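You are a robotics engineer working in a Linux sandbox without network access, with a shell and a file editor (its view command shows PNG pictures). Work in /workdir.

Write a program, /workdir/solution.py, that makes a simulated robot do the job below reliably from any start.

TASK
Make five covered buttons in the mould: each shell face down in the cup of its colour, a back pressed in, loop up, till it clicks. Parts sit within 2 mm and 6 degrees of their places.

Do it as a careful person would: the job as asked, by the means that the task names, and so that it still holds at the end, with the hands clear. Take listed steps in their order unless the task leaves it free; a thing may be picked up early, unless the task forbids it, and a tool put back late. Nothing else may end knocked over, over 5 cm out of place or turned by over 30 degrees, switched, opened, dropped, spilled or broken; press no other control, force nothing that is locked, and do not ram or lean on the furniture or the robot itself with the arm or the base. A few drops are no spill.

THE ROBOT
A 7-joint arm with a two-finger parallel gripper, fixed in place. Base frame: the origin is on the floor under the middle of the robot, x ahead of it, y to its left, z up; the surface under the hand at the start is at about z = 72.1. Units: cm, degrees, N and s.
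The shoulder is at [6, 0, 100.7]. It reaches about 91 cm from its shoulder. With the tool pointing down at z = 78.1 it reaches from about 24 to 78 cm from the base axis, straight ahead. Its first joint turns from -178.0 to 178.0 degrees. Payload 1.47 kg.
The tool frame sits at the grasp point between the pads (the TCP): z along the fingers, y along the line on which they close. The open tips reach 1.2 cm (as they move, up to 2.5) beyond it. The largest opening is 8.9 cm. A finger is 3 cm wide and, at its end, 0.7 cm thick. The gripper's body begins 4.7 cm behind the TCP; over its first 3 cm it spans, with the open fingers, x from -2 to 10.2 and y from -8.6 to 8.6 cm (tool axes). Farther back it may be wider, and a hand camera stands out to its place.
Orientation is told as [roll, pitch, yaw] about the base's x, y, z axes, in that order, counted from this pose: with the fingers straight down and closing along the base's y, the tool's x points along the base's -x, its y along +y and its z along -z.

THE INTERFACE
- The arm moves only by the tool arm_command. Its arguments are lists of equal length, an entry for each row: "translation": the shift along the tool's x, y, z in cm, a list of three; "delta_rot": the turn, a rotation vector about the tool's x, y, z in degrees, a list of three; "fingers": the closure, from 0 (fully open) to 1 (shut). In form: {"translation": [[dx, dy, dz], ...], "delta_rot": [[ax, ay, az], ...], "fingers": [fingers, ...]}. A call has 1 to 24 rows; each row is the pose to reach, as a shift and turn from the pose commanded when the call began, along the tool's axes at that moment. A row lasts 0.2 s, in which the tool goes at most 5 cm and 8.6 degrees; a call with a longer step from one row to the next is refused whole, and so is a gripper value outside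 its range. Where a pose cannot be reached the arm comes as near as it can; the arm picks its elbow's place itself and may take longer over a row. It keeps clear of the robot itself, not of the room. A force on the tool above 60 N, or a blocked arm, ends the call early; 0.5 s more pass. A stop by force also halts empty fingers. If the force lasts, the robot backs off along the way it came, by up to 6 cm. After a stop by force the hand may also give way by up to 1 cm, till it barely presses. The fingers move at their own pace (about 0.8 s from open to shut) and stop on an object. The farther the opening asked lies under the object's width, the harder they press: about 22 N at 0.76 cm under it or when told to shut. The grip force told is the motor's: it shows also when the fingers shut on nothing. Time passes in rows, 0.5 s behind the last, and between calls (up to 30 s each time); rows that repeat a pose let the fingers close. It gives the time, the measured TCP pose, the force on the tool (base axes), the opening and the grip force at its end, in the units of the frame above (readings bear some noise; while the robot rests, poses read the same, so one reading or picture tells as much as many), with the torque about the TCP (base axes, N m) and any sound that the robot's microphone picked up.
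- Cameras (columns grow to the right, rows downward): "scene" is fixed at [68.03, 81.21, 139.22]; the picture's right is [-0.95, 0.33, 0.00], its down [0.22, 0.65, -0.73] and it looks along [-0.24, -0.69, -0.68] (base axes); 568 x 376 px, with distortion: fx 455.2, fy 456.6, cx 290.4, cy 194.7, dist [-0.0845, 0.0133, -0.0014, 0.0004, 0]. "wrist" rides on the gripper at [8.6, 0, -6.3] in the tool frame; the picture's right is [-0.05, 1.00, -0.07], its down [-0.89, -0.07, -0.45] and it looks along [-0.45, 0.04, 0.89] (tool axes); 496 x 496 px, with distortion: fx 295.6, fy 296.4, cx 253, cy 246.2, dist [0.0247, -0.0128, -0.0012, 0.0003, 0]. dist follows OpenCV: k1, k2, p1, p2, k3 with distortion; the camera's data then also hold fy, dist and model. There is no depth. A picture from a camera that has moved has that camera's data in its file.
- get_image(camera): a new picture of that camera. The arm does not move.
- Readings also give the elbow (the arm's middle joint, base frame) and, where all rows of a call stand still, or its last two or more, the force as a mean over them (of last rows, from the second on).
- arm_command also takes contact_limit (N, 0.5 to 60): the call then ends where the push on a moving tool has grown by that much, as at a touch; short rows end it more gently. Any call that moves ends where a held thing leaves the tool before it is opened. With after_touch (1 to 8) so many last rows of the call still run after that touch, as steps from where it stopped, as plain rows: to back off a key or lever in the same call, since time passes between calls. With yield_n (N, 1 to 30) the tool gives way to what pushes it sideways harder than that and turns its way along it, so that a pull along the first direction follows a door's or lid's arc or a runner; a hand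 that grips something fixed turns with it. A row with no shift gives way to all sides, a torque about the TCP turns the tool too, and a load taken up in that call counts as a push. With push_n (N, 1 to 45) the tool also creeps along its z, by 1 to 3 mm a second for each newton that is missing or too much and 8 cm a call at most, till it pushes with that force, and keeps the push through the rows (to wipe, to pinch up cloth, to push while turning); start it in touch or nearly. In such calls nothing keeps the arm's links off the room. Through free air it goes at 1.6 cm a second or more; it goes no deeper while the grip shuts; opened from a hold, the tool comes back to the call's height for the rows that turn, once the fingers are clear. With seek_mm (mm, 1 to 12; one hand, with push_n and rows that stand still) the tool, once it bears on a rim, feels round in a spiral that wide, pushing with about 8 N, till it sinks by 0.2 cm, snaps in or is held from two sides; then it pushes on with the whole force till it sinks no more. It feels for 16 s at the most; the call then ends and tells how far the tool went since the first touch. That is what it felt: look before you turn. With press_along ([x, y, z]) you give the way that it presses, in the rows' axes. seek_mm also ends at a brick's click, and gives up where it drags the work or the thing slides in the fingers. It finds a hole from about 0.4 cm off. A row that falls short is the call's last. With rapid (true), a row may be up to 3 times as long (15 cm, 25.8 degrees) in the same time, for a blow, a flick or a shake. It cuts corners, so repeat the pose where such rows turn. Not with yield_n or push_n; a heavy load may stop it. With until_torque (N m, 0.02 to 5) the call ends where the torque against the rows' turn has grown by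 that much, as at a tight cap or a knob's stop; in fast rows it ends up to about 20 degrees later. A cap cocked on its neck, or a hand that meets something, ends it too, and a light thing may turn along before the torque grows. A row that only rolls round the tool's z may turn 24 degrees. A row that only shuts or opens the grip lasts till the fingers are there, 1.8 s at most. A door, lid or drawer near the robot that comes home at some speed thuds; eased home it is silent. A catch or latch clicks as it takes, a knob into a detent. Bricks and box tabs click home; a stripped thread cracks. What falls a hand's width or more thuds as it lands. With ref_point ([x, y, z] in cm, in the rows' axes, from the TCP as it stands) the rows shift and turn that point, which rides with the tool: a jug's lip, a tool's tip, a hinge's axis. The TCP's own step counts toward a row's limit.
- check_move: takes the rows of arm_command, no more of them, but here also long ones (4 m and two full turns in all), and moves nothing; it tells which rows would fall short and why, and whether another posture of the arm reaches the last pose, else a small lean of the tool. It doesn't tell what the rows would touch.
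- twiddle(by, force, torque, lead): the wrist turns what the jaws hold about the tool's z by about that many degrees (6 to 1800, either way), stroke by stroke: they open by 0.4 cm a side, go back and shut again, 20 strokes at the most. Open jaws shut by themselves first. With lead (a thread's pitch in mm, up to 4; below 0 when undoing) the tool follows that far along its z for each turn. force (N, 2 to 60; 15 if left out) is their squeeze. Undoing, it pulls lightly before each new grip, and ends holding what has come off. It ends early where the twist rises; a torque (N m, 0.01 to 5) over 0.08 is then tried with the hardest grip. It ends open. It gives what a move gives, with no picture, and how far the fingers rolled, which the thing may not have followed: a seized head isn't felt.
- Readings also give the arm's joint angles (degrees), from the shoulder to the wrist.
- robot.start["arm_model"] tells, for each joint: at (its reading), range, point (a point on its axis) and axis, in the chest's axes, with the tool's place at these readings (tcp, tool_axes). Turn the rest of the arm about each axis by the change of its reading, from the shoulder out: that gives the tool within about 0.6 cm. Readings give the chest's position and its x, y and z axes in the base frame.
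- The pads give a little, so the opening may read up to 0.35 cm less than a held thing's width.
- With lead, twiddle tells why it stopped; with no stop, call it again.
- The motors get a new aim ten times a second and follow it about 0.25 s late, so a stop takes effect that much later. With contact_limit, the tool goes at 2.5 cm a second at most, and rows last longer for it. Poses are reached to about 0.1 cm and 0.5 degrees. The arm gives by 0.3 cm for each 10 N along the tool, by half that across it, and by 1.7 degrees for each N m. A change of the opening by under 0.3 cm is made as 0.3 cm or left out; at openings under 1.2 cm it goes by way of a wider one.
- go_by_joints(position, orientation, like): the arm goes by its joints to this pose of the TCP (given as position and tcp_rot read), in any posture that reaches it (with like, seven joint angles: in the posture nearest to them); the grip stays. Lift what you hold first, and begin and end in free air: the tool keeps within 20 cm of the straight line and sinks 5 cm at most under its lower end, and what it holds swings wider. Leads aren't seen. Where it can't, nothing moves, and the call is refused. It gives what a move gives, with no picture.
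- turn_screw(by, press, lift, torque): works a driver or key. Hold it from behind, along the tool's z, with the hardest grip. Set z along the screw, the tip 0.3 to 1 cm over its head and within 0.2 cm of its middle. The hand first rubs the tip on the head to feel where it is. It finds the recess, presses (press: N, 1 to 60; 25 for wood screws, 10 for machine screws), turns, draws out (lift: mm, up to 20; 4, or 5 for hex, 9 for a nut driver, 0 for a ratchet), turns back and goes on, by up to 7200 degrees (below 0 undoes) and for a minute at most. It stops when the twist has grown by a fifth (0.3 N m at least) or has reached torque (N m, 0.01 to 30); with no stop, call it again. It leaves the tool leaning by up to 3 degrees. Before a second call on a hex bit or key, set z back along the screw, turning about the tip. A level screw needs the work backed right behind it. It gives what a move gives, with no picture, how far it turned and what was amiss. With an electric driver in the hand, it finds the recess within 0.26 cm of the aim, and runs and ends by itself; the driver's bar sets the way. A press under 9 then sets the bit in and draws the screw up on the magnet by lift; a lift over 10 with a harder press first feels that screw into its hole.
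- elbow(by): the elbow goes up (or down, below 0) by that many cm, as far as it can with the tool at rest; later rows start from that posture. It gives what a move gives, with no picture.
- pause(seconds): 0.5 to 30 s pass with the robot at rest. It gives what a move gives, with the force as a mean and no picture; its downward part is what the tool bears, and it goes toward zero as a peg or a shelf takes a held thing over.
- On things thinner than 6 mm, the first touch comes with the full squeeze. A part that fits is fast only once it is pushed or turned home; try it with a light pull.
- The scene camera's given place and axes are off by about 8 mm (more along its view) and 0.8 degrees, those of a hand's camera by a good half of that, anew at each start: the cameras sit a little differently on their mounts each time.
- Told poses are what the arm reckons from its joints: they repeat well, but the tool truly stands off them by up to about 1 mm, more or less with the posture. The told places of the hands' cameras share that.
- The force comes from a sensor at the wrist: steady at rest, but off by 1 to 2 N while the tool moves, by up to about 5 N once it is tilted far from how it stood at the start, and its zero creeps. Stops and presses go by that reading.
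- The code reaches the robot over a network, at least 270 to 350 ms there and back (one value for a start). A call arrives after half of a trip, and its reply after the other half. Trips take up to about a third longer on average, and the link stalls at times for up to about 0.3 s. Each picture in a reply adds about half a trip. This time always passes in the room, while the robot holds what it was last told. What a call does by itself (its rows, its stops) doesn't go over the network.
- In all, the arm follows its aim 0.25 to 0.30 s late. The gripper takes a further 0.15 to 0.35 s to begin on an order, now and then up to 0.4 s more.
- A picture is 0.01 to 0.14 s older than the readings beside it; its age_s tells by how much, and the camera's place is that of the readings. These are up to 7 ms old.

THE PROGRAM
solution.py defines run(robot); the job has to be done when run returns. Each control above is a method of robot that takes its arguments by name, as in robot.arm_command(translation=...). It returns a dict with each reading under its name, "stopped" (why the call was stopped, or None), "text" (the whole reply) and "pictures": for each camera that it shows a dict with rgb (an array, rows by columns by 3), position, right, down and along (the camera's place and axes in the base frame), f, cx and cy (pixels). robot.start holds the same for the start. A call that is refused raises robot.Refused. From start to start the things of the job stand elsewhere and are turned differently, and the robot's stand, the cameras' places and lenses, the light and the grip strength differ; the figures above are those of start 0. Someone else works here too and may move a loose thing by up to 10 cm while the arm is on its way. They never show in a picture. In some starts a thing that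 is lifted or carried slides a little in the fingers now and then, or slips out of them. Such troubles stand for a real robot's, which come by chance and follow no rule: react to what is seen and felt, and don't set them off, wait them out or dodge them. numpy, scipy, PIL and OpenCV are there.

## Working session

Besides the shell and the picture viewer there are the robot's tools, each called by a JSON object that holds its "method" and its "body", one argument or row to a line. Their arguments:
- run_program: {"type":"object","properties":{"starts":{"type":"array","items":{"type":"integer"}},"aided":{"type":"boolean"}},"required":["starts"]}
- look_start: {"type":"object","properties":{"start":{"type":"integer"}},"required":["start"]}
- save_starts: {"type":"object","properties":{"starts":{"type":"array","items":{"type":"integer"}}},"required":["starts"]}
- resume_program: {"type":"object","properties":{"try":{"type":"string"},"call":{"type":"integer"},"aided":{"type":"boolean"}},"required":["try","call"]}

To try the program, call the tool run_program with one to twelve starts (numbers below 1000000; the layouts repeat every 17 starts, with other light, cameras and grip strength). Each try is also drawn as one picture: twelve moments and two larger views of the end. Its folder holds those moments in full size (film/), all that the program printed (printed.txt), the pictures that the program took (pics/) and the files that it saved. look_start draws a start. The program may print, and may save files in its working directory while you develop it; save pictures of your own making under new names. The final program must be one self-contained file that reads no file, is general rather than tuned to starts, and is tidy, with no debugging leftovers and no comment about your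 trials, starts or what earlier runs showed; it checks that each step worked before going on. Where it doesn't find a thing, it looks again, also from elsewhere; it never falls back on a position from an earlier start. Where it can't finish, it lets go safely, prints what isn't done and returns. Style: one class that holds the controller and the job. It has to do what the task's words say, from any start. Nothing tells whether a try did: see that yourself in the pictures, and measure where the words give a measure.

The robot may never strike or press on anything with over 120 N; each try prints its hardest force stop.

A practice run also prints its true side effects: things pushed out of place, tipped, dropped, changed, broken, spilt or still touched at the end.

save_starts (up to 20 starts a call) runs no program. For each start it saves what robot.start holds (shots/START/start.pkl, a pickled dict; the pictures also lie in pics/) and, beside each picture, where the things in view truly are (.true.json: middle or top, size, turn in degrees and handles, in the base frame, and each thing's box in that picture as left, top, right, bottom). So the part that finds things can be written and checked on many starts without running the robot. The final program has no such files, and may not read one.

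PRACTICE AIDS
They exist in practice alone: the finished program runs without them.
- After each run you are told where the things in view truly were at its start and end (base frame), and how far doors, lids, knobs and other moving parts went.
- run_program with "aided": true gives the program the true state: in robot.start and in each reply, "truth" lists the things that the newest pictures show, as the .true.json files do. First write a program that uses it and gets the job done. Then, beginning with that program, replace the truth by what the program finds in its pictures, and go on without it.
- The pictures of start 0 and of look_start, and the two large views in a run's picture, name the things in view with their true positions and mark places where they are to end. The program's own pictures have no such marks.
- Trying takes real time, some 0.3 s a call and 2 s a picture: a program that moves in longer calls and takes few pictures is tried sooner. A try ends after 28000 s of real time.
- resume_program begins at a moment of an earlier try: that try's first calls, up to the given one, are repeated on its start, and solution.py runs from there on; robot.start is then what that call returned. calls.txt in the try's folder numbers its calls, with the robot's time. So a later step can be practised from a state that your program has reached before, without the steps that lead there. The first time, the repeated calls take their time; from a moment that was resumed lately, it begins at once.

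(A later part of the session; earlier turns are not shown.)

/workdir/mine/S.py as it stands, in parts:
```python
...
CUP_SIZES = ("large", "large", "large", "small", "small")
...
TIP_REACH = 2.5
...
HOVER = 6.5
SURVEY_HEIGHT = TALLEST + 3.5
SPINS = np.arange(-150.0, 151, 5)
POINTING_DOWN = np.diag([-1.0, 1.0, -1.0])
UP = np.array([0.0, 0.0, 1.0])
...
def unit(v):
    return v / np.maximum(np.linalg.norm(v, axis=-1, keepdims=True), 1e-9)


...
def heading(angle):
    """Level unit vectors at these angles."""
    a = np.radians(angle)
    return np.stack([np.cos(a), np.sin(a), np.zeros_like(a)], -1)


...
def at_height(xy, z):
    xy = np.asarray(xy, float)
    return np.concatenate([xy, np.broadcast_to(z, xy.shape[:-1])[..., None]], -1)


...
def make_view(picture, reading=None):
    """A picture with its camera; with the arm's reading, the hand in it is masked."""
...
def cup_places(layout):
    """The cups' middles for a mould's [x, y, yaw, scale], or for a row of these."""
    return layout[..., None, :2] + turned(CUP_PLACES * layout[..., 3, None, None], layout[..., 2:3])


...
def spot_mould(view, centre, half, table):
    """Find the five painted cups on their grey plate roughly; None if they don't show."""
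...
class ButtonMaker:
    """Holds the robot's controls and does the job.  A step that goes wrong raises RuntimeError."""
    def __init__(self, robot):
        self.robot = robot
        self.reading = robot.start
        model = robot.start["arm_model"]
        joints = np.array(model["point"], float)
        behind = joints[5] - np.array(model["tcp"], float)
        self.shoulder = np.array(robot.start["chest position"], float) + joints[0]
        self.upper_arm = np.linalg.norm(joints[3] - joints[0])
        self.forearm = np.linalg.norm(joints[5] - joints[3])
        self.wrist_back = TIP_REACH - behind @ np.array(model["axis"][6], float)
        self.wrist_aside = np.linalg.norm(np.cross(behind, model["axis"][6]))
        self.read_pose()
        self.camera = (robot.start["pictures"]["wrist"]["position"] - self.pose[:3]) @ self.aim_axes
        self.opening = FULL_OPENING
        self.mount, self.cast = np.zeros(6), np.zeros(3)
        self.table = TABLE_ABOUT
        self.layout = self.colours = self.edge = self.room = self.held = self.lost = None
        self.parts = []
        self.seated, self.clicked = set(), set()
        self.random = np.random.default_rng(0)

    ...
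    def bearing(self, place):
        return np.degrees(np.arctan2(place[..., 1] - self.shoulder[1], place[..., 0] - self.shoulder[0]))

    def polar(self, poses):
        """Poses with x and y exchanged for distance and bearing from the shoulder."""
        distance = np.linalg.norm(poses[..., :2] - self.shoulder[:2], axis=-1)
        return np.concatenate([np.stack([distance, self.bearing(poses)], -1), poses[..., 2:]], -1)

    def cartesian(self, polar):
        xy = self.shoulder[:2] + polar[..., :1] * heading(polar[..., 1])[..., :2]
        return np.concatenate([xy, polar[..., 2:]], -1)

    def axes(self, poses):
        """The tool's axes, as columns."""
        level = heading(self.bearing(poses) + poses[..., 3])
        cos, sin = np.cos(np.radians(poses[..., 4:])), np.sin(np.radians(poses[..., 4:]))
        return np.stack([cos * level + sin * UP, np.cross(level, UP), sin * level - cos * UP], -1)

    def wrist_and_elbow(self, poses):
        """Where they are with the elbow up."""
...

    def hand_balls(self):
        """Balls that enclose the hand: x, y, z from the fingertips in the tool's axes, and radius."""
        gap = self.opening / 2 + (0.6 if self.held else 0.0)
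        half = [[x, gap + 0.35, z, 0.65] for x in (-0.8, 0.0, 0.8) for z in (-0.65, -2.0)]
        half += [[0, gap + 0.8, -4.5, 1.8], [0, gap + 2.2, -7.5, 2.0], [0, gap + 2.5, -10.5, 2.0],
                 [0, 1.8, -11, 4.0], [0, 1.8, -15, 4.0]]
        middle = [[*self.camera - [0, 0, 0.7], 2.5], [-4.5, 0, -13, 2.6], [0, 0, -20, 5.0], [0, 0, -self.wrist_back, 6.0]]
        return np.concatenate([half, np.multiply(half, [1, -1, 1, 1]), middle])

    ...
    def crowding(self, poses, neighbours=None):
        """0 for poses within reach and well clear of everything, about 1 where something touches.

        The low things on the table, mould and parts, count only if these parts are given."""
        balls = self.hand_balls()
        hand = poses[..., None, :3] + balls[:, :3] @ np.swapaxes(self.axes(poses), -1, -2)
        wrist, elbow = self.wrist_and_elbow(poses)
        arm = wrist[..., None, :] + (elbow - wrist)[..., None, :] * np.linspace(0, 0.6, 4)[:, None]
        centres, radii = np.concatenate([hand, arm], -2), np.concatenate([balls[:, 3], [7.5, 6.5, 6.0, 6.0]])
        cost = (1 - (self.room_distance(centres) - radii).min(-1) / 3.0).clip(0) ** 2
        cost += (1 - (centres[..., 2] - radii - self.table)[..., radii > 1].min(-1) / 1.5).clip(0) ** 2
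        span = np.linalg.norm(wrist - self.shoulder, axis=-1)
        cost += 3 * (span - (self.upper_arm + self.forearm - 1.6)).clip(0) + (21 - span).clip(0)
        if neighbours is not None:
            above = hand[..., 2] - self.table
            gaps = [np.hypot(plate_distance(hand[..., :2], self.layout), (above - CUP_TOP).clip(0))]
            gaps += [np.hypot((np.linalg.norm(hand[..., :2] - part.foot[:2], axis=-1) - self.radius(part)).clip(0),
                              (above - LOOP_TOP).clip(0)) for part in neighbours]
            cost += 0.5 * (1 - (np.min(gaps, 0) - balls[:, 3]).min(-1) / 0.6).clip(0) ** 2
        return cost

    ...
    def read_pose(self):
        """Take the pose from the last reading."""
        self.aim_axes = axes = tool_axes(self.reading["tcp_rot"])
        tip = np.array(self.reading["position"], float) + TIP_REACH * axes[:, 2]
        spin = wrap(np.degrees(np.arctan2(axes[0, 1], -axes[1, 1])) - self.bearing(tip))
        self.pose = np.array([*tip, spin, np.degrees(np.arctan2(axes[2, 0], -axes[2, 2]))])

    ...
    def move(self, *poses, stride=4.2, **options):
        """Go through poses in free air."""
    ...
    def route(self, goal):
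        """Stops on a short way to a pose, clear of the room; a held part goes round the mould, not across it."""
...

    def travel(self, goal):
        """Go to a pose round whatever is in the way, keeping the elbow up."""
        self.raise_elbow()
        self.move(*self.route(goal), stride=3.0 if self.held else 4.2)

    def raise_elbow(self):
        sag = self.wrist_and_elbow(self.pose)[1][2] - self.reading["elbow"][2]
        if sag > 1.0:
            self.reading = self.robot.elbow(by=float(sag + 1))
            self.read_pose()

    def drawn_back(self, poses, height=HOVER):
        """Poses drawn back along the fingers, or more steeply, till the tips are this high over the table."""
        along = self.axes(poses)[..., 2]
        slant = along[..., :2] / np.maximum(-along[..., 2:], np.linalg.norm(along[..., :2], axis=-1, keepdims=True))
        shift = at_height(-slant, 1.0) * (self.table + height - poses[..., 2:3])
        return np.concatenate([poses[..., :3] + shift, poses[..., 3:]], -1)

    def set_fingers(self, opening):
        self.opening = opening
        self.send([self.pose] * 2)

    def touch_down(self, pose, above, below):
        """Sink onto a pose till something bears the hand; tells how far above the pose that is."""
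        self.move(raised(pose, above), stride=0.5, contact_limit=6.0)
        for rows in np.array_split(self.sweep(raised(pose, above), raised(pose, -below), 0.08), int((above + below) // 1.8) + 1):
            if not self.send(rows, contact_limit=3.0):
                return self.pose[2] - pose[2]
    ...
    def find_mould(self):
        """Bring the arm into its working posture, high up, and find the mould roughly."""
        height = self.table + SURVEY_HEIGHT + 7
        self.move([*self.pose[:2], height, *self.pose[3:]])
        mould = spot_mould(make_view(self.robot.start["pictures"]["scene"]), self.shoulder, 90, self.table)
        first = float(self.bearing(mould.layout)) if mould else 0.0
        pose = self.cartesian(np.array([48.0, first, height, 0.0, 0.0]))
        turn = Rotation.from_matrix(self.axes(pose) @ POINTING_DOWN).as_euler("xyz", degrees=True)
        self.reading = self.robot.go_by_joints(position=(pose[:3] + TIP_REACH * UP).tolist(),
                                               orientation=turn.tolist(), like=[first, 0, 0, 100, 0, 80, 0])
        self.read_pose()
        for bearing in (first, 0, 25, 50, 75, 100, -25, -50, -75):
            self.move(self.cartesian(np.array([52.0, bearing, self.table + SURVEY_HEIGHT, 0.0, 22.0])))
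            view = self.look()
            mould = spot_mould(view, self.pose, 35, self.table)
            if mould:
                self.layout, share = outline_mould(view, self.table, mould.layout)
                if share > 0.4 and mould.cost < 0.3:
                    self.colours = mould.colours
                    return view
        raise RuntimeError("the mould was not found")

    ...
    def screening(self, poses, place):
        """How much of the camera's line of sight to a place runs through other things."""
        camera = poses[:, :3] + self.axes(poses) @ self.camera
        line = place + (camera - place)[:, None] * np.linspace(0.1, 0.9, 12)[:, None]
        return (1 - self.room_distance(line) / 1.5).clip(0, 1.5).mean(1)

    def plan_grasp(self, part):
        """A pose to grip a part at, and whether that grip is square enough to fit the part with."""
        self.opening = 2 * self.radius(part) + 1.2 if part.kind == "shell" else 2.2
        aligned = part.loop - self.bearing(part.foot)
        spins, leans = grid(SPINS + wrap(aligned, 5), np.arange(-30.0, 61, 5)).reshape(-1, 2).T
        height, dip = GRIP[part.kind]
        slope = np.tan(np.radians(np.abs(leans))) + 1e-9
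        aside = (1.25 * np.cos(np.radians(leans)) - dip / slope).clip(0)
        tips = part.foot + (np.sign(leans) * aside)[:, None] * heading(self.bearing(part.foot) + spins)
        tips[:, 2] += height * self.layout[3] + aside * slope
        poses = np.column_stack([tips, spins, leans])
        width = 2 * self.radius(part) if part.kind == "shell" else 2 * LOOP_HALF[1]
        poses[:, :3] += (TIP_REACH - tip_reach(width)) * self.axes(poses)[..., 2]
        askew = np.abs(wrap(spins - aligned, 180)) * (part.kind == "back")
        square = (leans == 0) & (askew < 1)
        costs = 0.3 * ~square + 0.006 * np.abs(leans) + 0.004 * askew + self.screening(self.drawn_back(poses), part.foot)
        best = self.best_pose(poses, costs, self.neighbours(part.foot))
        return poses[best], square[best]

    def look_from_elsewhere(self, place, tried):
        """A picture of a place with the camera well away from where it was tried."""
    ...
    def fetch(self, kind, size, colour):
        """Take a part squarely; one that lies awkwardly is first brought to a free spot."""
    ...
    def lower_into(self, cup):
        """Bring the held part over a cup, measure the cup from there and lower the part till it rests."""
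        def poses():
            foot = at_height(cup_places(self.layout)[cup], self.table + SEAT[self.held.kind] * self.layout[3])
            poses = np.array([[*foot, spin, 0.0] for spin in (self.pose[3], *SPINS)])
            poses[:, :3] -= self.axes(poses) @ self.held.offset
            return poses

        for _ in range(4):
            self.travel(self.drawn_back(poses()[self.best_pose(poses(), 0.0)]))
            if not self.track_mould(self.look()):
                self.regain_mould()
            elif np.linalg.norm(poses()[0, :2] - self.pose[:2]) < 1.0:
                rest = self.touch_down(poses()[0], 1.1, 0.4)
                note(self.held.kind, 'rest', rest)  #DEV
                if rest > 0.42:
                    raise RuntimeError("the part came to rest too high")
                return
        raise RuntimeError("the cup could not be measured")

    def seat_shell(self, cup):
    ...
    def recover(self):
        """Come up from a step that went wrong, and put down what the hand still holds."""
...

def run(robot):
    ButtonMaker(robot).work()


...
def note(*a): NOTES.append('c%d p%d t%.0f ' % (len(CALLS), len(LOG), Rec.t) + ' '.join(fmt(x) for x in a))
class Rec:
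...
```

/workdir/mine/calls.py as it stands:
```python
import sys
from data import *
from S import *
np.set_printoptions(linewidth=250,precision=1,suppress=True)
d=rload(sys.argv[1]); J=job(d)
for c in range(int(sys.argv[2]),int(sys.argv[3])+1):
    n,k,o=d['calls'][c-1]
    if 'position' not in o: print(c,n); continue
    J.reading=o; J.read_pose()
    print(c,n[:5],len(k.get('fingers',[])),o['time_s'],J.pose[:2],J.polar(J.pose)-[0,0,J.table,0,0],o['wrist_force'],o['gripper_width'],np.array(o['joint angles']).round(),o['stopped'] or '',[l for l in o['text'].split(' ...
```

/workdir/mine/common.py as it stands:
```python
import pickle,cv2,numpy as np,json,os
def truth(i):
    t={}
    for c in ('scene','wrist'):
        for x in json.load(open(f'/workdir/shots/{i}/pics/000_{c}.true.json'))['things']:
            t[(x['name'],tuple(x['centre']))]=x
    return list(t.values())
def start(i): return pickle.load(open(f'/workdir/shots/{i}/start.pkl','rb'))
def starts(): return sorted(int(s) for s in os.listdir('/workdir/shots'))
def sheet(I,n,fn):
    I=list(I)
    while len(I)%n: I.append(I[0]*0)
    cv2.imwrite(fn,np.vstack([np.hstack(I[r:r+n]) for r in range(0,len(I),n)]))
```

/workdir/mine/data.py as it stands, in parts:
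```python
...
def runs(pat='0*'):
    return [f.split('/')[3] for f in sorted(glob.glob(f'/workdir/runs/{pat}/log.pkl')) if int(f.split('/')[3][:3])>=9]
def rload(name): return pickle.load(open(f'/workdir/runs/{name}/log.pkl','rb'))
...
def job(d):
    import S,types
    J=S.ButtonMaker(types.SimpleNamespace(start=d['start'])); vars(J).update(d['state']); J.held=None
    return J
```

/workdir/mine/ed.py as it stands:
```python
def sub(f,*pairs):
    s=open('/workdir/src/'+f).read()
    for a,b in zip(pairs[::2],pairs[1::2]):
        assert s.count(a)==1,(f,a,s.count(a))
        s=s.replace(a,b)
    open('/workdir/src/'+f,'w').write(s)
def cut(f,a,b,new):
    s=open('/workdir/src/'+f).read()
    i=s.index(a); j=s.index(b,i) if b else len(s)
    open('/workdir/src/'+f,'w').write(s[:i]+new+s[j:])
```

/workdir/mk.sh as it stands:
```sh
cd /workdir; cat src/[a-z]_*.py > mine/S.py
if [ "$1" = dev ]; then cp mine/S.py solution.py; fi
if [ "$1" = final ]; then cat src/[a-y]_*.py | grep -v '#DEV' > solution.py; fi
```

```bash
cd /workdir/mine; python3 calls.py 011_start37 89 102 | cut -c1-200;  grep -v ' track \| press \| stock ' ../runs/011_start37/notes.txt | cut -c1-150 | grep '^c9[0-9] '; python3 calls.py 011_start48 41 53 | cut -c1-200; grep -A4 'rest -0.09' ../runs/011_start45/notes.txt | cut -c1-150; grep -B2 'rest -0.09' ../runs/011_start45/notes.txt | cut -c1-150; grep -h ' best ' ../runs/011*/notes.txt | awk '$NF>0.6' | wc -l;  grep -h ' elbow ' ../runs/011_start{37,38,40,41,43,44,45,47,48,50}/notes.txt | cut -c1-100 | head -30
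```

```text
89 arm_c 4 192.1 [52.3 47.7] [  66.5   45.9    8.5 -119.1    0.3] [0.2, -0.2, -0.7] 4.48 [ 56.  48. -16.  70.  14.  64. 112.]  []
90 get_image
91 arm_c 17 197.6 [42.1 67. ] [ 76.1  61.7   6.5 -53.4  60. ] [0.3, 0.0, -0.4] 3.95 [ 93.  64. -30.  72. -51.  40. 112.]  []
92 get_image
93 arm_c 3 199.8 [45.6 67.2] [ 78.1  59.5   2.7 -53.   60. ] [0.4, -0.1, -0.2] 3.95 [ 87.  72. -30.  61. -48.  41. 111.]  []
94 arm_c 6 201.8 [47.2 67.5] [ 79.1  58.6   1.4 -52.6  60.4] [0.4, -0.1, -0.1] 3.95 [ 85.  76. -29.  55. -47.  42. 110.]  []
95 arm_c 2 203.1 [47.2 67.4] [ 79.1  58.6   1.4 -53.1  60.5] [0.4, 0.0, 0.0] 2.72 [ 84.  77. -29.  54. -47.  43. 110.]  []
96 arm_c 5 205.1 [42. 67.] [ 76.1  61.8   6.5 -52.7  59.7] [0.0, -0.2, -0.1] 2.72 [ 93.  63. -31.  72. -51.  39. 112.]  []
97 arm_c 9 209.4 [22.2 58.4] [ 60.6  74.5   6.5 -60.   59.8] [0.6, 0.1, -0.3] 2.72 [110.  40. -20. 107. -70.  50. 136.]  []
98 arm_c 13 213.6 [26.9 59.3] [ 62.8  70.6   2.3 -59.9  60.1] [0.3, 0.0, -0.3] 2.72 [105.  49. -20. 100. -69.  48. 137.]  []
99 arm_c 22 217.6 [27.  59.3] [ 62.9  70.5   1.4 -59.8  60.1] [0.6, -0.1, 0.7] 2.72 [104.  50. -20.  99. -69.  48. 138.] stopped in row 16: the force on the tool changed by as much as was asked; the c
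100 arm_c 2 218.9 [27.  59.3] [ 62.9  70.5   1.4 -59.9  60.1] [0.6, 0.0, 0.0] 3.61 [104.  50. -20.  99. -69.  48. 138.]  []
101 arm_c 6 220.9 [20. 58.] [ 59.7  76.4   8.5 -60.1  60. ] [0.8, -0.3, -0.2] 3.61 [111.  36. -19. 110. -71.  52. 136.]  []
102 arm_c 8 223.6 [26.6 59.2] [ 62.7  70.8   6.5 -60.4   0.1] [0.5, -0.4, -0.1] 3.92 [64. 41.  9. 86. -7. 54. 65.]  []
c90 p26 t192 in cup shell [[shell large blue [-0.00 -0.03 -0.00] 1.00]]
c90 p26 t192 STEP 3 False
c90 p26 t192 best [47.23 67.46 73.39 -53.83 60.00] 2.71
c92 p27 t198 seen [46.79 67.42 72.08] [[shell small yellow [46.74 67.42] 1.00 0.09]]
c92 p27 t198 best [47.18 67.46 73.39 -52.86 60.00] 2.79
c95 p27 t203 grip 2.72 2.75 [-1.47 -0.01 0.26] 21.40
c96 p27 t205 best [26.49 59.22 72.08 -60.00 60.00] 1.17
c99 p27 t218 set down [26.49 59.22 72.08 -60.00 60.00] -0.00
41 arm_c 13 98.0 [45.7 65.1] [ 76.2  58.6   6.6 -52.   39.8] [0.2, 0.7, 0.5] 4.91 [ 78.  58. -19.  68. -30.  41.  85.]  []
42 get_image
43 arm_c 1 99.9 [45.9 65. ] [ 76.3  58.5   6.4 -54.2  39.8] [0.7, 0.1, -0.2] 4.91 [ 78.  60. -19.  65. -29.  43.  86.]  []
44 arm_c 3 101.6 [49.3 65.2] [ 78.2  56.4   2.5 -53.7  40.4] [0.5, 0.4, -0.2] 4.91 [ 74.  69. -19.  54. -28.  44.  85.]  []
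45 arm_c 5 103.5 [50.4 65.3] [ 78.9  55.7   1.  -54.   40.1] [0.4, 0.1, 0.0] 4.91 [ 72.  74. -19.  48. -27.  46.  85.]  []
46 arm_c 2 105.5 [50.4 65.3] [ 78.9  55.7   1.  -54.   39.7] [0.4, 0.4, 0.0] 3.69 [ 72.  74. -18.  47. -26.  46.  84.]  []
47 arm_c 5 107.6 [45.9 65.1] [ 76.3  58.5   6.5 -54.3  40.3] [0.5, 0.2, -0.2] 3.69 [ 79.  60. -20.  65. -29.  44.  86.]  []
48 arm_c 16 112.4 [ 9.8 50.1] [ 50.2  85.6   6.5 -49.9  40. ] [0.6, 0.2, -0.2] 3.69 [124.  17. -30. 134. -70.  28. 125.]  []
49 arm_c 14 116.2 [14.  52.5] [ 53.1  81.4   1.9 -49.9  40. ] [0.7, 0.4, -0.1] 3.69 [117.  28. -28. 127. -72.  23. 129.]  []
50 arm_c 22 120.0 [13.9 52.4] [ 53.   81.5   1.  -50.   40. ] [0.4, 0.3, 0.3] 3.69 [117.  30. -28. 126. -73.  23. 131.] stopped in row 15: the force on the tool changed by as much as was asked; the co
51 arm_c 2 121.8 [13.9 52.4] [ 53.   81.4   1.  -49.9  40. ] [0.5, 0.4, -0.2] 4.55 [117.  30. -28. 126. -73.  23. 131.]  []
52 arm_c 5 123.9 [ 8.4 49.1] [ 49.2  87.1   8.5 -50.3  40.1] [0.6, 0.3, -0.1] 4.55 [122.  11. -24. 136. -70.  32. 122.]  []
53 arm_c 6 126.1 [13.5 52.2] [ 52.7  81.8   6.5 -50.2   0.1] [0.3, -0.1, -0.2] 4.89 [ 88.  23.  -6. 114.   3.  44.  48.]  []
c144 p37 t294 back rest -0.09
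c144 p37 t294 press [0.00 0.00 0.00] [56.58 30.07 76.95] 0.47
c145 p37 t295 press [0.39 0.05 4.07] [56.55 30.06 76.93] 0.47
c146 p37 t297 press [0.08 -0.51 8.11] [56.53 30.09 76.91] 0.47
c147 p37 t298 HEARD [heard: snap]
c140 p36 t284 best [56.57 30.02 74.54 55.00 0.00] 0.01
c142 p37 t286 track [-0.04 0.04 -0.06] 0.90
c144 p37 t294 back rest -0.09
22
c35 p16 t69 elbow 3.88 [30.40 38.30 22.00 92.00 -16.60 53.30 -119.90]
c35 p16 t69 elbow 2.72 [15.00 27.70 23.00 111.00 -15.00 44.30 -119.60]
c97 p29 t192 elbow 2.29 [16.80 59.70 -20.70 56.00 19.40 67.20 140.40]
c45 p17 t93 elbow 3.04 [38.10 20.50 34.30 121.50 -17.00 42.30 -117.60]
c72 p23 t142 elbow 2.06 [51.40 39.80 19.80 88.00 -15.40 54.90 -130.20]
c33 p15 t62 elbow 2.30 [38.90 35.70 21.30 90.50 -14.70 56.30 -1.20]
c36 p16 t72 elbow 4.12 [42.20 45.50 14.80 77.70 -1.90 66.20 -131.50]
c62 p20 t132 elbow 4.09 [72.40 49.00 -22.00 85.70 -35.60 34.60 92.20]
c35 p16 t68 elbow 4.07 [23.40 33.30 20.30 101.50 -14.80 48.00 -120.40]
c46 p17 t98 elbow 2.04 [45.30 37.40 12.90 93.80 -10.50 50.00 -121.50]
c33 p15 t59 elbow 2.30 [-1.80 19.60 40.10 119.70 -17.30 46.10 2.30]
c36 p16 t68 elbow 4.00 [6.50 22.50 30.90 120.40 -17.00 41.60 -118.00]
c80 p23 t154 elbow 2.64 [46.80 26.70 21.60 112.20 -13.70 43.60 -128.60]
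c33 p15 t63 elbow 2.85 [1.70 26.70 26.40 105.50 -14.90 51.20 -0.10]
c36 p16 t73 elbow 3.35 [2.90 30.10 24.60 106.70 -16.60 46.60 -119.20]
c47 p17 t105 elbow 2.46 [51.80 41.00 14.80 87.00 -12.50 53.70 -94.50]
c35 p16 t68 elbow 4.50 [7.80 25.90 25.50 114.30 -16.10 43.40 -118.80]
c35 p16 t72 elbow 2.58 [22.90 24.00 25.70 115.50 -14.80 43.50 -119.70]
c33 p15 t60 elbow 2.22 [32.80 33.60 20.30 92.30 -13.30 56.20 -1.60]
c36 p16 t69 elbow 3.27 [34.60 36.50 18.10 93.20 -13.50 52.40 -121.80]
c52 p18 t105 elbow 2.06 [39.20 46.90 19.80 72.90 8.20 73.70 -119.40]
```

```bash
cd /workdir && python3 - <<'EOF'
import sys; sys.path.insert(0,'mine')
from ed import *
sub('m_class.py','''    def hand_balls(self):''','''    def wrist_bend(self, poses, wrist, elbow):
        """About the sine of the wrist's bend; near and below 0 its joints would flip over."""
        hinge = heading(self.bearing(wrist) + 90)
        forearm = unit(wrist - elbow)
        under = unit(np.cross(hinge, forearm) - self.forearm_crank * forearm)
        down, aside = ((self.axes(poses)[..., 2] * way).sum(-1) for way in (under, hinge))
        return np.hypot(aside, down.clip(0)) + 0.6 * down.clip(None, 0)

    def hand_balls(self):''','''        self.wrist_back =''','''        self.forearm_crank = np.linalg.norm(np.cross(joints[5] - joints[3], model["axis"][4])) / self.forearm
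        self.wrist_back =''','''        if neighbours is not None:
''','''        cost += 4 * (1 - self.wrist_bend(poses, wrist, elbow) / 0.3).clip(0) ** 2
        if neighbours is not None:
''')
EOF
sh mk.sh; cd mine; python3 - <<'EOF'
from data import *
from S import *
np.set_printoptions(linewidth=250,precision=2,suppress=True)
d=rload('011_start37'); J=job(d); print(J.forearm_crank)
for spin in (0,30,60,90):
  print('spin',spin)
  for r in (30,33,36,40,50,60,70,76,82):
    P=J.cartesian(np.array([[r,20,J.table+1,spin,l] for l in range(-20,61,10)],float)); w,e=J.wrist_and_elbow(P)
    print(r,J.wrist_bend(P,w,e))
for name in runs('011*'):
    d=rload(name); J=job(d); R=[]
    for n,k,o in d['calls'][3:]:
        if 'position' not in o: continue
        J.reading=o; J.read_pose(); R.append([J.wrist_bend(J.pose,*J.wrist_and_elbow(J.pose)),*o['joint angles']])
    R=np.array(R); print(name,R[R[:,0].argmin()],R[R[:,6].argmin()])
EOF
```

```text
0.22079266896000446
spin 0
30 [ 0.72  0.55  0.33  0.05 -0.19 -0.43 -0.59 -0.43 -0.58]
33 [ 0.75  0.57  0.35  0.07 -0.17 -0.39 -0.56 -0.6  -0.56]
36 [ 0.77  0.6   0.38  0.1  -0.14 -0.36 -0.53 -0.6  -0.54]
40 [ 0.81  0.64  0.42  0.14 -0.11 -0.32 -0.49 -0.59 -0.52]
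50 [ 0.91  0.76  0.55  0.28 -0.01 -0.21 -0.39 -0.52 -0.59]
60 [ 0.99  0.89  0.7   0.45  0.15 -0.1  -0.28 -0.43 -0.53]
70 [ 0.99  1.    0.89  0.65  0.37  0.06 -0.15 -0.31 -0.44]
76 [ 0.99  1.    0.98  0.83  0.53  0.22 -0.06 -0.23 -0.37]
82 [ 0.99  1.    0.98  0.91  0.8   0.43  0.1  -0.12 -0.27]
spin 30
30 [0.7  0.53 0.33 0.14 0.12 0.08 0.08 0.18 0.42]
33 [0.72 0.55 0.35 0.15 0.13 0.09 0.08 0.14 0.32]
36 [0.75 0.58 0.38 0.17 0.14 0.1  0.09 0.13 0.26]
40 [0.78 0.62 0.42 0.21 0.16 0.13 0.1  0.12 0.2 ]
50 [0.88 0.74 0.55 0.33 0.21 0.2  0.16 0.14 0.16]
60 [0.98 0.87 0.7  0.49 0.31 0.29 0.24 0.2  0.18]
70 [0.99 1.   0.89 0.69 0.49 0.35 0.35 0.29 0.24]
76 [1.   1.   0.98 0.88 0.64 0.45 0.39 0.36 0.3 ]
82 [1.   1.   0.98 0.92 0.85 0.65 0.47 0.45 0.38]
spin 60
30 [0.62 0.47 0.33 0.26 0.35 0.5  0.65 0.76 0.85]
33 [0.64 0.49 0.35 0.28 0.35 0.5  0.65 0.77 0.86]
36 [0.67 0.52 0.38 0.3  0.36 0.5  0.64 0.77 0.86]
40 [0.7  0.56 0.42 0.33 0.37 0.5  0.64 0.77 0.87]
50 [0.8  0.67 0.55 0.45 0.44 0.52 0.64 0.76 0.86]
60 [0.91 0.81 0.7  0.6  0.55 0.58 0.66 0.76 0.86]
70 [1.   0.99 0.89 0.79 0.72 0.69 0.72 0.78 0.86]
76 [1.   0.99 0.98 0.95 0.88 0.81 0.79 0.82 0.87]
82 [1.   0.99 0.98 0.95 0.93 0.9  0.89 0.89 0.91]
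spin 90
30 [0.5  0.38 0.33 0.38 0.5  0.63 0.75 0.84 0.91]
33 [0.52 0.4  0.35 0.4  0.52 0.64 0.76 0.85 0.92]
36 [0.53 0.42 0.38 0.42 0.53 0.66 0.77 0.86 0.93]
40 [0.56 0.46 0.42 0.46 0.56 0.68 0.79 0.88 0.94]
50 [0.65 0.58 0.55 0.58 0.65 0.74 0.84 0.91 0.97]
60 [0.77 0.72 0.7  0.72 0.77 0.84 0.9  0.96 0.99]
70 [0.92 0.9  0.89 0.9  0.92 0.96 1.   1.   1.  ]
76 [0.98 0.98 0.98 0.98 0.98 0.99 1.   1.   1.  ]
82 [0.98 0.98 0.98 0.98 0.98 0.99 1.   1.   1.  ]
011_start36 [ -0.1  78.9  58.4  -1.6  90.4  34.3 -31.2 -18.4] [  0.91  54.5   75.5   23.4   26.4  145.9  -95.5  -37.  ]
011_start37 [  0.45  46.2   17.7    3.1  135.8   -1.7   26.7   57.6 ] [  0.45  46.2   17.7    3.1  135.8   -1.7   26.7   57.6 ]
011_start38 [   0.39   18.9    18.1    28.6   141.2   -20.8    24.4  -112.5 ] [  0.4  20.9  16.8   9.  140.   -6.5  23.6 -10.7]
011_start40 [  0.35  50.3    0.7    0.5  159.    -0.1   20.2  -87.1 ] [  0.35  50.3    0.7    0.5  159.    -0.1   20.2  -87.1 ]
011_start41 [  0.22 113.4   38.1  -45.1  122.4  -86.3   -4.7  126.6 ] [  0.22 113.4   38.1  -45.1  122.4  -86.3   -4.7  126.6 ]
011_start42 [   0.31   20.2     8.5    26.5   154.2   -12.1    18.4  -141.7 ] [  0.68  28.2   88.3  -95.    63.7  -89.   -94.7  175.1 ]
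011_start43 [   0.43   53.9    38.3    12.5   104.7   -32.9    27.8  -123.5 ] [   0.44   35.6    20.9     9.5   133.8    -7.4    25.6  -112.6 ]
011_start44 [  0.32  15.    27.3    3.5  125.4  -67.1   19.3  -76.6 ] [  0.32  15.3   27.2    2.9  125.7  -68.3   18.6  -75.3 ]
011_start45 [  0.39  30.5   14.7   -3.7  142.4    2.7   22.8  -35.9 ] [  0.39  30.5   14.7   -3.7  142.4    2.7   22.8  -35.9 ]
011_start47 [  0.26 -20.1   37.8   34.9  126.3   18.8   -2.4  -61.  ] [  0.26 -20.1   37.8   34.9  126.3   18.8   -2.4  -61.  ]
011_start48 [   0.42   12.9    16.1    21.3   140.6   -13.7    25.2  -119.8 ] [  0.57 116.9   29.9  -27.9  126.2  -72.7   22.6  130.6 ]
011_start50 [  0.32  55.2   27.7    8.5  123.1   13.8   17.2  -45.5 ] [  0.32  55.2   27.7    8.5  123.1   13.8   17.2  -45.5 ]
```

```bash
cd /workdir && python3 - <<'EOF'
import sys; sys.path.insert(0,'mine')
from ed import *
cut('m_class.py','    def travel(self','    def drawn_back','''    def travel(self, goal):
        """Go to a pose round whatever is in the way, after mending a flipped wrist or a sagging elbow."""
        joints = self.reading["joint angles"]
        sag = self.wrist_and_elbow(self.pose)[1][2] - self.reading["elbow"][2]
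        if not self.held and (joints[5] < -15 or abs(joints[4]) > 130 or abs(joints[2]) > 90):
            self.take_posture(self.bearing(self.pose))
        elif joints[5] > 10 and sag > 1.0:
            self.reading = self.robot.elbow(by=float(min(sag, 5) + 1))
            self.read_pose()
        self.move(*self.route(goal), stride=3.0 if self.held else 4.2)

    def take_posture(self, bearing):
        """Rise above everything, and go by the joints into the working posture with the elbow up."""
        high = self.polar(self.pose)
        high[[0, 2]] = min(high[0], 64), self.table + SURVEY_HEIGHT + 7
        try:
            self.move(*self.route(self.cartesian(high)) if self.room else [self.cartesian(high)])
        except RuntimeError:
            if self.pose[2] < self.table + SURVEY_HEIGHT:
                raise
        pose = self.cartesian(np.array([48.0, bearing, high[2], 0.0, 0.0]))
        turn = Rotation.from_matrix(self.axes(pose) @ POINTING_DOWN).as_euler("xyz", degrees=True)
        self.reading = self.robot.go_by_joints(position=(pose[:3] + TIP_REACH * UP).tolist(), orientation=turn.tolist(),
                                               like=[float(bearing), 0, 0, 100, 0, 80, 0])
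        self.read_pose()

''')
cut('n_look.py','        height = self.table + SURVEY_HEIGHT + 7','        for bearing in (first','''        mould = spot_mould(make_view(self.robot.start["pictures"]["scene"]), self.shoulder, 90, self.table)
        first = self.bearing(mould.layout) if mould else 0.0
        self.take_posture(first)
''')
sub('o_job.py','''        costs = 0.3 * ~square + 0.006 * np.abs(leans) + 0.004 * askew + self.screening(self.drawn_back(poses), part.foot)
''','''        costs = 0.3 * ~square + 0.006 * np.abs(leans) + 0.0008 * (leans - 35).clip(0) ** 2 + 0.004 * askew
        costs += self.screening(self.drawn_back(poses), part.foot)
''','poses()[0], 1.1, 0.4','poses()[0], 1.1, 0.6')
sub('z_dev.py','''def run(robot):
    robot = Rec(robot); J = ButtonMaker(robot);''','''MODE = 'none'
class Dropper(ButtonMaker):
    def drop(self, cup):
        rng = np.random.default_rng(int(time.time()))
        out = heading(self.layout[2] + (90 if cup < 3 else -90) + rng.uniform(-25, 25))
        d = rng.uniform(0.4, 4.5) if MODE == 'collect' else rng.uniform(*DROP)
        place = at_height(cup_places(self.layout)[cup], self.table + HOVER)
        poses = np.array([[*place, spin, 0.0] for spin in (self.pose[3], *SPINS)])
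        far = poses + [*(out * 6), 0, 0]
        k = (self.crowding(poses) + self.crowding(far) + 1e-4 * np.abs(poses[:, 3] - self.pose[3])).argmin()
        if self.crowding(far)[k] > .6: d = min(d, 2)
        self.travel(poses[k] + [*(out * d), 0, 0])
        note('DROP', self.held.kind, self.held.size, cup, d)
        part, self.held = self.held, None
        self.set_fingers(part.width + 1.2)
        return part
class Collector(Dropper):
    def make_buttons(self):
        backs = int(time.time()) % 2
        for cup in range(5):
            for _ in range(3):
                try:
                    if backs and cup not in self.seated: self.seat_shell(cup)
                    self.fetch(*(("back", CUP_SIZES[cup], None) if backs else ("shell", CUP_SIZES[cup], self.colours[cup])))
                    part = self.drop(cup); place = at_height(self.pose[:2], self.table); tried = []
                    for _ in range(4): tried.append(self.look_from_elsewhere(place, tried))
                    note('VIEWS', part.kind, part.size, part.colour, cup, place, sorted(self.seated))
                    break
                except RuntimeError as e:
                    note('TROUBLE', str(e)); self.recover()
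def run(robot):
    robot = Rec(robot); J = dict(none=ButtonMaker, collect=Collector)[MODE](robot);''')
EOF
cat > mk.sh <<'EOF'
cd /workdir; cat src/[a-z]_*.py > mine/S.py
if [ "$1" = dev ]; then sed "s/^MODE = .*/MODE = '${2:-none}'/" mine/S.py > solution.py; fi
if [ "$1" = final ]; then cat src/[a-y]_*.py | grep -v '#DEV' > solution.py; fi
EOF
sh mk.sh dev; python3 -c "import solution"
```

```text
(no output)
```

{"method": "run_program", "body": {
  "starts": [36,42],
  "aided": true
}}

```text
start 36: the program ran to its end; ended at 1491 s after 840 calls; force stops 1, the hardest at 79 N; side effects: cb back yellow is still touched; cb back blue was dropped, not set down; picture: runs/012_start36/film.png
truly, at the start (base frame, cm): red button shell middle [30.4, 62.1, 72.9], turned -172.0 degrees; green button shell middle [33.3, 39.5, 72.9], turned -120.0 degrees; blue button shell middle [42.9, 34.0, 72.9], turned 101.0 degrees; yellow button shell middle [10.8, 54.7, 72.9], turned -172.0 degrees; pink button shell middle [24.8, 63.5, 72.9], turned 115.0 degrees; large button back middle [63.3, 31.9, 73.2], turned 66.0 degrees; large button back middle [65.7, 50.9, 73.2], turned 147.0 degrees; large button back middle [36.1, 76.1, 73.2], turned -72.0 degrees; small button back middle [59.8, 46.5, 73.2], turned -62.0 degrees; small button back middle [26.6, 43.2, 73.2], turned -64.0 degrees; grey button shell middle [21.3, 51.6, 72.9], turned 90.0 degrees; button mould middle [44.1, 47.5, 73.6], turned -27.0 degrees
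truly, at the end (base frame, cm): red button shell middle [40.2, 52.3, 74.6], turned 175.0 degrees; green button shell middle [45.3, 49.8, 74.6], turned -128.0 degrees; blue button shell middle [50.4, 47.3, 74.6], turned 105.0 degrees; yellow button shell middle [40.3, 46.1, 74.6], turned 149.0 degrees; pink button shell middle [45.4, 43.6, 74.6], turned 87.0 degrees; large button back middle [40.2, 52.3, 75.5], turned 95.0 degrees; large button back middle [50.4, 47.3, 75.5], turned -163.0 degrees; large button back middle [33.5, 57.4, 73.2], turned -144.0 degrees; small button back middle [0.7, 10.0, 14.8], turned 166.0 degrees; small button back middle [40.3, 46.1, 75.5], turned -76.0 degrees; button mould middle [44.1, 47.5, 73.6], turned -27.0 degrees; lint roller middle [48.4, 64.4, 74.9], turned 131.0 degrees; grey button shell middle [21.3, 51.6, 72.9], turned 90.0 degrees; small green basket middle [85.5, 38.2, 75.5], turned 122.0 degrees
The green button: the part slipped out of the fingers
The green button: the part was not found
The green button: the part was not found
The green button: the part was not found
The blue button: the part slipped out of the fingers
The yellow button: the part slipped out of the fingers
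The pink button: the back did not click
The pink button: the part slipped out of the fingers
The pink button: the back did not click
The pink button: the part was not found
The green button: the part was not found
The green button: the part was not found
The green button: the part was not found
The green button: the part was not found
The pink button: the part slipped out of the fingers
The pink button: the part was not found
The pink button: the part was not found
The pink button: the part was not found
The green button: the part was not found
The green button: the part was not found
The pink button: the part was not found
The pink button: the part was not found

start 42: the program ran to its end; ended at 457 s after 234 calls; force stops 0; side effects: none; picture: runs/012_start42/film.png
truly, at the start (base frame, cm): red button shell middle [46.4, 8.4, 71.7], turned 131.0 degrees; green button shell middle [59.4, 13.9, 71.7], turned -12.0 degrees; blue button shell middle [37.6, 41.0, 71.7], turned 128.0 degrees; yellow button shell middle [28.7, 26.2, 71.7], turned 126.0 degrees; pink button shell middle [36.4, 21.8, 71.7], turned 118.0 degrees; large button back middle [60.7, -8.3, 72.0], turned 103.0 degrees; large button back middle [38.3, 54.9, 72.0], turned -46.0 degrees; large button back middle [29.4, 49.2, 72.0], turned -139.0 degrees; small button back middle [55.9, 17.0, 72.0], turned 111.0 degrees; small button back middle [71.2, 4.1, 72.0], turned 139.0 degrees; button mould middle [47.1, 26.3, 72.4], turned -61.0 degrees; grey button shell middle [22.6, 35.1, 71.7], turned 116.0 degrees; lint roller middle [50.0, 45.8, 73.6], turned 159.0 degrees
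truly, at the end (base frame, cm): red button shell middle [46.7, 32.4, 73.4], turned 159.0 degrees; green button shell middle [49.3, 27.5, 73.4], turned 5.0 degrees; blue button shell middle [52.0, 22.6, 73.4], turned 101.0 degrees; yellow button shell middle [43.4, 27.4, 73.4], turned 115.0 degrees; pink button shell middle [46.0, 22.5, 73.4], turned 86.0 degrees; large button back middle [52.0, 22.6, 74.2], turned 138.0 degrees; large button back middle [49.3, 27.5, 74.2], turned -73.0 degrees; large button back middle [46.7, 32.4, 74.2], turned -164.0 degrees; small button back middle [43.4, 27.4, 74.2], turned 129.0 degrees; small button back middle [46.0, 22.5, 74.2], turned 171.0 degrees; button mould middle [47.1, 26.3, 72.4], turned -61.0 degrees; lint roller middle [50.0, 45.8, 73.6], turned 159.0 degrees; grey button shell middle [22.6, 35.1, 71.7], turned 116.0 degrees; small green basket middle [81.5, 10.8, 74.1], turned 148.0 degrees
The pink button: the fingers shut on nothing
```

```bash
cd /workdir/mine; grep -v ' track \| stock \| elbow ' ../runs/012_start36/notes.txt | sed 's/time_s.*//' | cut -c1-170 | awk '/STEP 1 True/{f=1} f' | grep -v 'seen\|best' | head -120; python3 - <<'EOF'
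from data import *
d=rload('012_start36'); known=[]
for i,(c,r,g) in enumerate(d['log']):
    for t in g['truth']:
        if 'back' in t['name'] and not any(np.linalg.norm(np.subtract(t['centre'],q))<.3 for q in known):
            known.append(t['centre']); print(i+1,c,t['name'][:5],t['centre'],t['tilt'],t['yaw'])
EOF
```

```text
1 4 large [63.3, 31.9, 73.2] 0 66.0
1 4 large [65.7, 50.9, 73.2] 0 147.0
1 4 large [36.1, 76.1, 73.2] 0 -72.0
1 4 small [59.8, 46.5, 73.2] 0 -62.0
1 4 small [26.6, 43.2, 73.2] 0 -64.0
95 243 large [40.1, 52.4, 78.9] 0 95.0
96 256 large [40.2, 52.3, 75.5] 0 95.0
98 266 large [28.3, 55.9, 80.7] 3 -143.0
99 268 large [23.9, 52.8, 85.5] 6 -139.0
100 270 large [32.4, 59.0, 86.3] 34 -145.0
101 272 large [33.5, 57.4, 73.2] 0 -144.0
102 283 large [56.1, 39.3, 73.2] 0 -172.0
103 289 large [50.4, 47.3, 79.0] 0 -163.0
104 299 large [50.4, 47.3, 75.5] 0 -163.0
106 309 small [57.1, 39.6, 73.1] 128 -127.0
113 327 small [40.3, 46.2, 78.9] 0 -76.0
114 339 small [40.3, 46.1, 75.5] 0 -76.0
117 350 small [45.2, 44.0, 78.7] 96 -133.0
118 381 small [41.8, 35.9, 73.1] 128 -134.0
121 393 small [39.5, 39.0, 73.1] 128 -62.0
128 414 small [45.9, 44.1, 78.8] 103 -56.0
129 445 small [42.5, 35.9, 73.1] 128 -55.0
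218 638 small [41.7, 31.1, 80.9] 89 -108.0
219 640 small [40.1, 25.7, 85.9] 88 -111.0
220 642 small [43.2, 36.1, 86.3] 89 -105.0
221 644 small [44.6, 46.7, 88.2] 88 -99.0
222 646 small [39.1, 24.8, 100.3] 89 -142.0
223 648 small [56.1, 11.7, 100.6] 88 -166.0
224 650 small [76.8, 19.6, 100.6] 89 -164.0
225 652 small [57.3, 33.7, 100.4] 88 -146.0
226 654 small [66.8, 46.5, 100.4] 89 -142.0
227 656 small [47.8, 60.6, 100.5] 88 -124.0
228 658 small [28.1, 73.3, 100.3] 89 -106.0
229 660 small [19.5, 60.0, 100.3] 88 -102.0
230 662 small [-0.9, 73.3, 100.4] 88 -84.0
231 664 small [-0.5, 51.2, 100.4] 89 -82.0
232 666 small [18.2, 39.7, 100.4] 88 -106.0
233 668 small [0.7, 10.0, 14.8] 0 166.0
```

```bash
cd /workdir && ls && ls src mine runs | head -100 && wc -l src/*.py && cat mk.sh
```

```text
mine
mk.sh
pics
runs
shots
solution.py
src
start0
mine:
B.pkl
R.pkl
S.py
base.py
cal.pkl
calls.py
collect.py
common.py
data.py
e0.png
e1.png
ed.py
geo.py
lay.png
layouts.pkl
m1.py
m2.py
m3.py
m_motion0.py
moved.py
o.png
pics.py
s.png
scenes0.png
scenes1.png
t1.py
t10.py
t11.py
t12.py
t13.py
t14.py
t2.py
t3.py
t4.py
t5.py
t6.py
t7.py
t8.py
t9.py
wrists0.png
wrists1.png
x0.npy
z.png

runs:
002_start0
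005_start0
006_start2
006_start3
007_start0
007_start1
007_start10
007_start11
007_start12
007_start13
007_start4
007_start5
007_start6
007_start7
007_start8
007_start9
008_start14
008_start15
008_start16
009_start0
009_start15
010_start18
010_start20
010_start22
010_start25
010_start29
010_start31
011_start36
011_start37
011_start38
011_start40
011_start41
011_start42
011_start43
011_start44
011_start45
011_start47
011_start48
011_start50
012_start36
012_start42

src:
a_head.py
b_cam.py
b_rings.py
c_mould.py
d_parts.py
e_room.py
m_class.py
n_look.py
o_job.py
z_dev.py
  104 src/a_head.py
  104 src/b_cam.py
   49 src/b_rings.py
   74 src/c_mould.py
   74 src/d_parts.py
   68 src/e_room.py
  229 src/m_class.py
  153 src/n_look.py
  265 src/o_job.py
   62 src/z_dev.py
 1182 total
cd /workdir; cat src/[a-z]_*.py > mine/S.py
if [ "$1" = dev ]; then sed "s/^MODE = .*/MODE = '${2:-none}'/" mine/S.py > solution.py; fi
if [ "$1" = final ]; then cat src/[a-y]_*.py | grep -v '#DEV' > solution.py; fi
```

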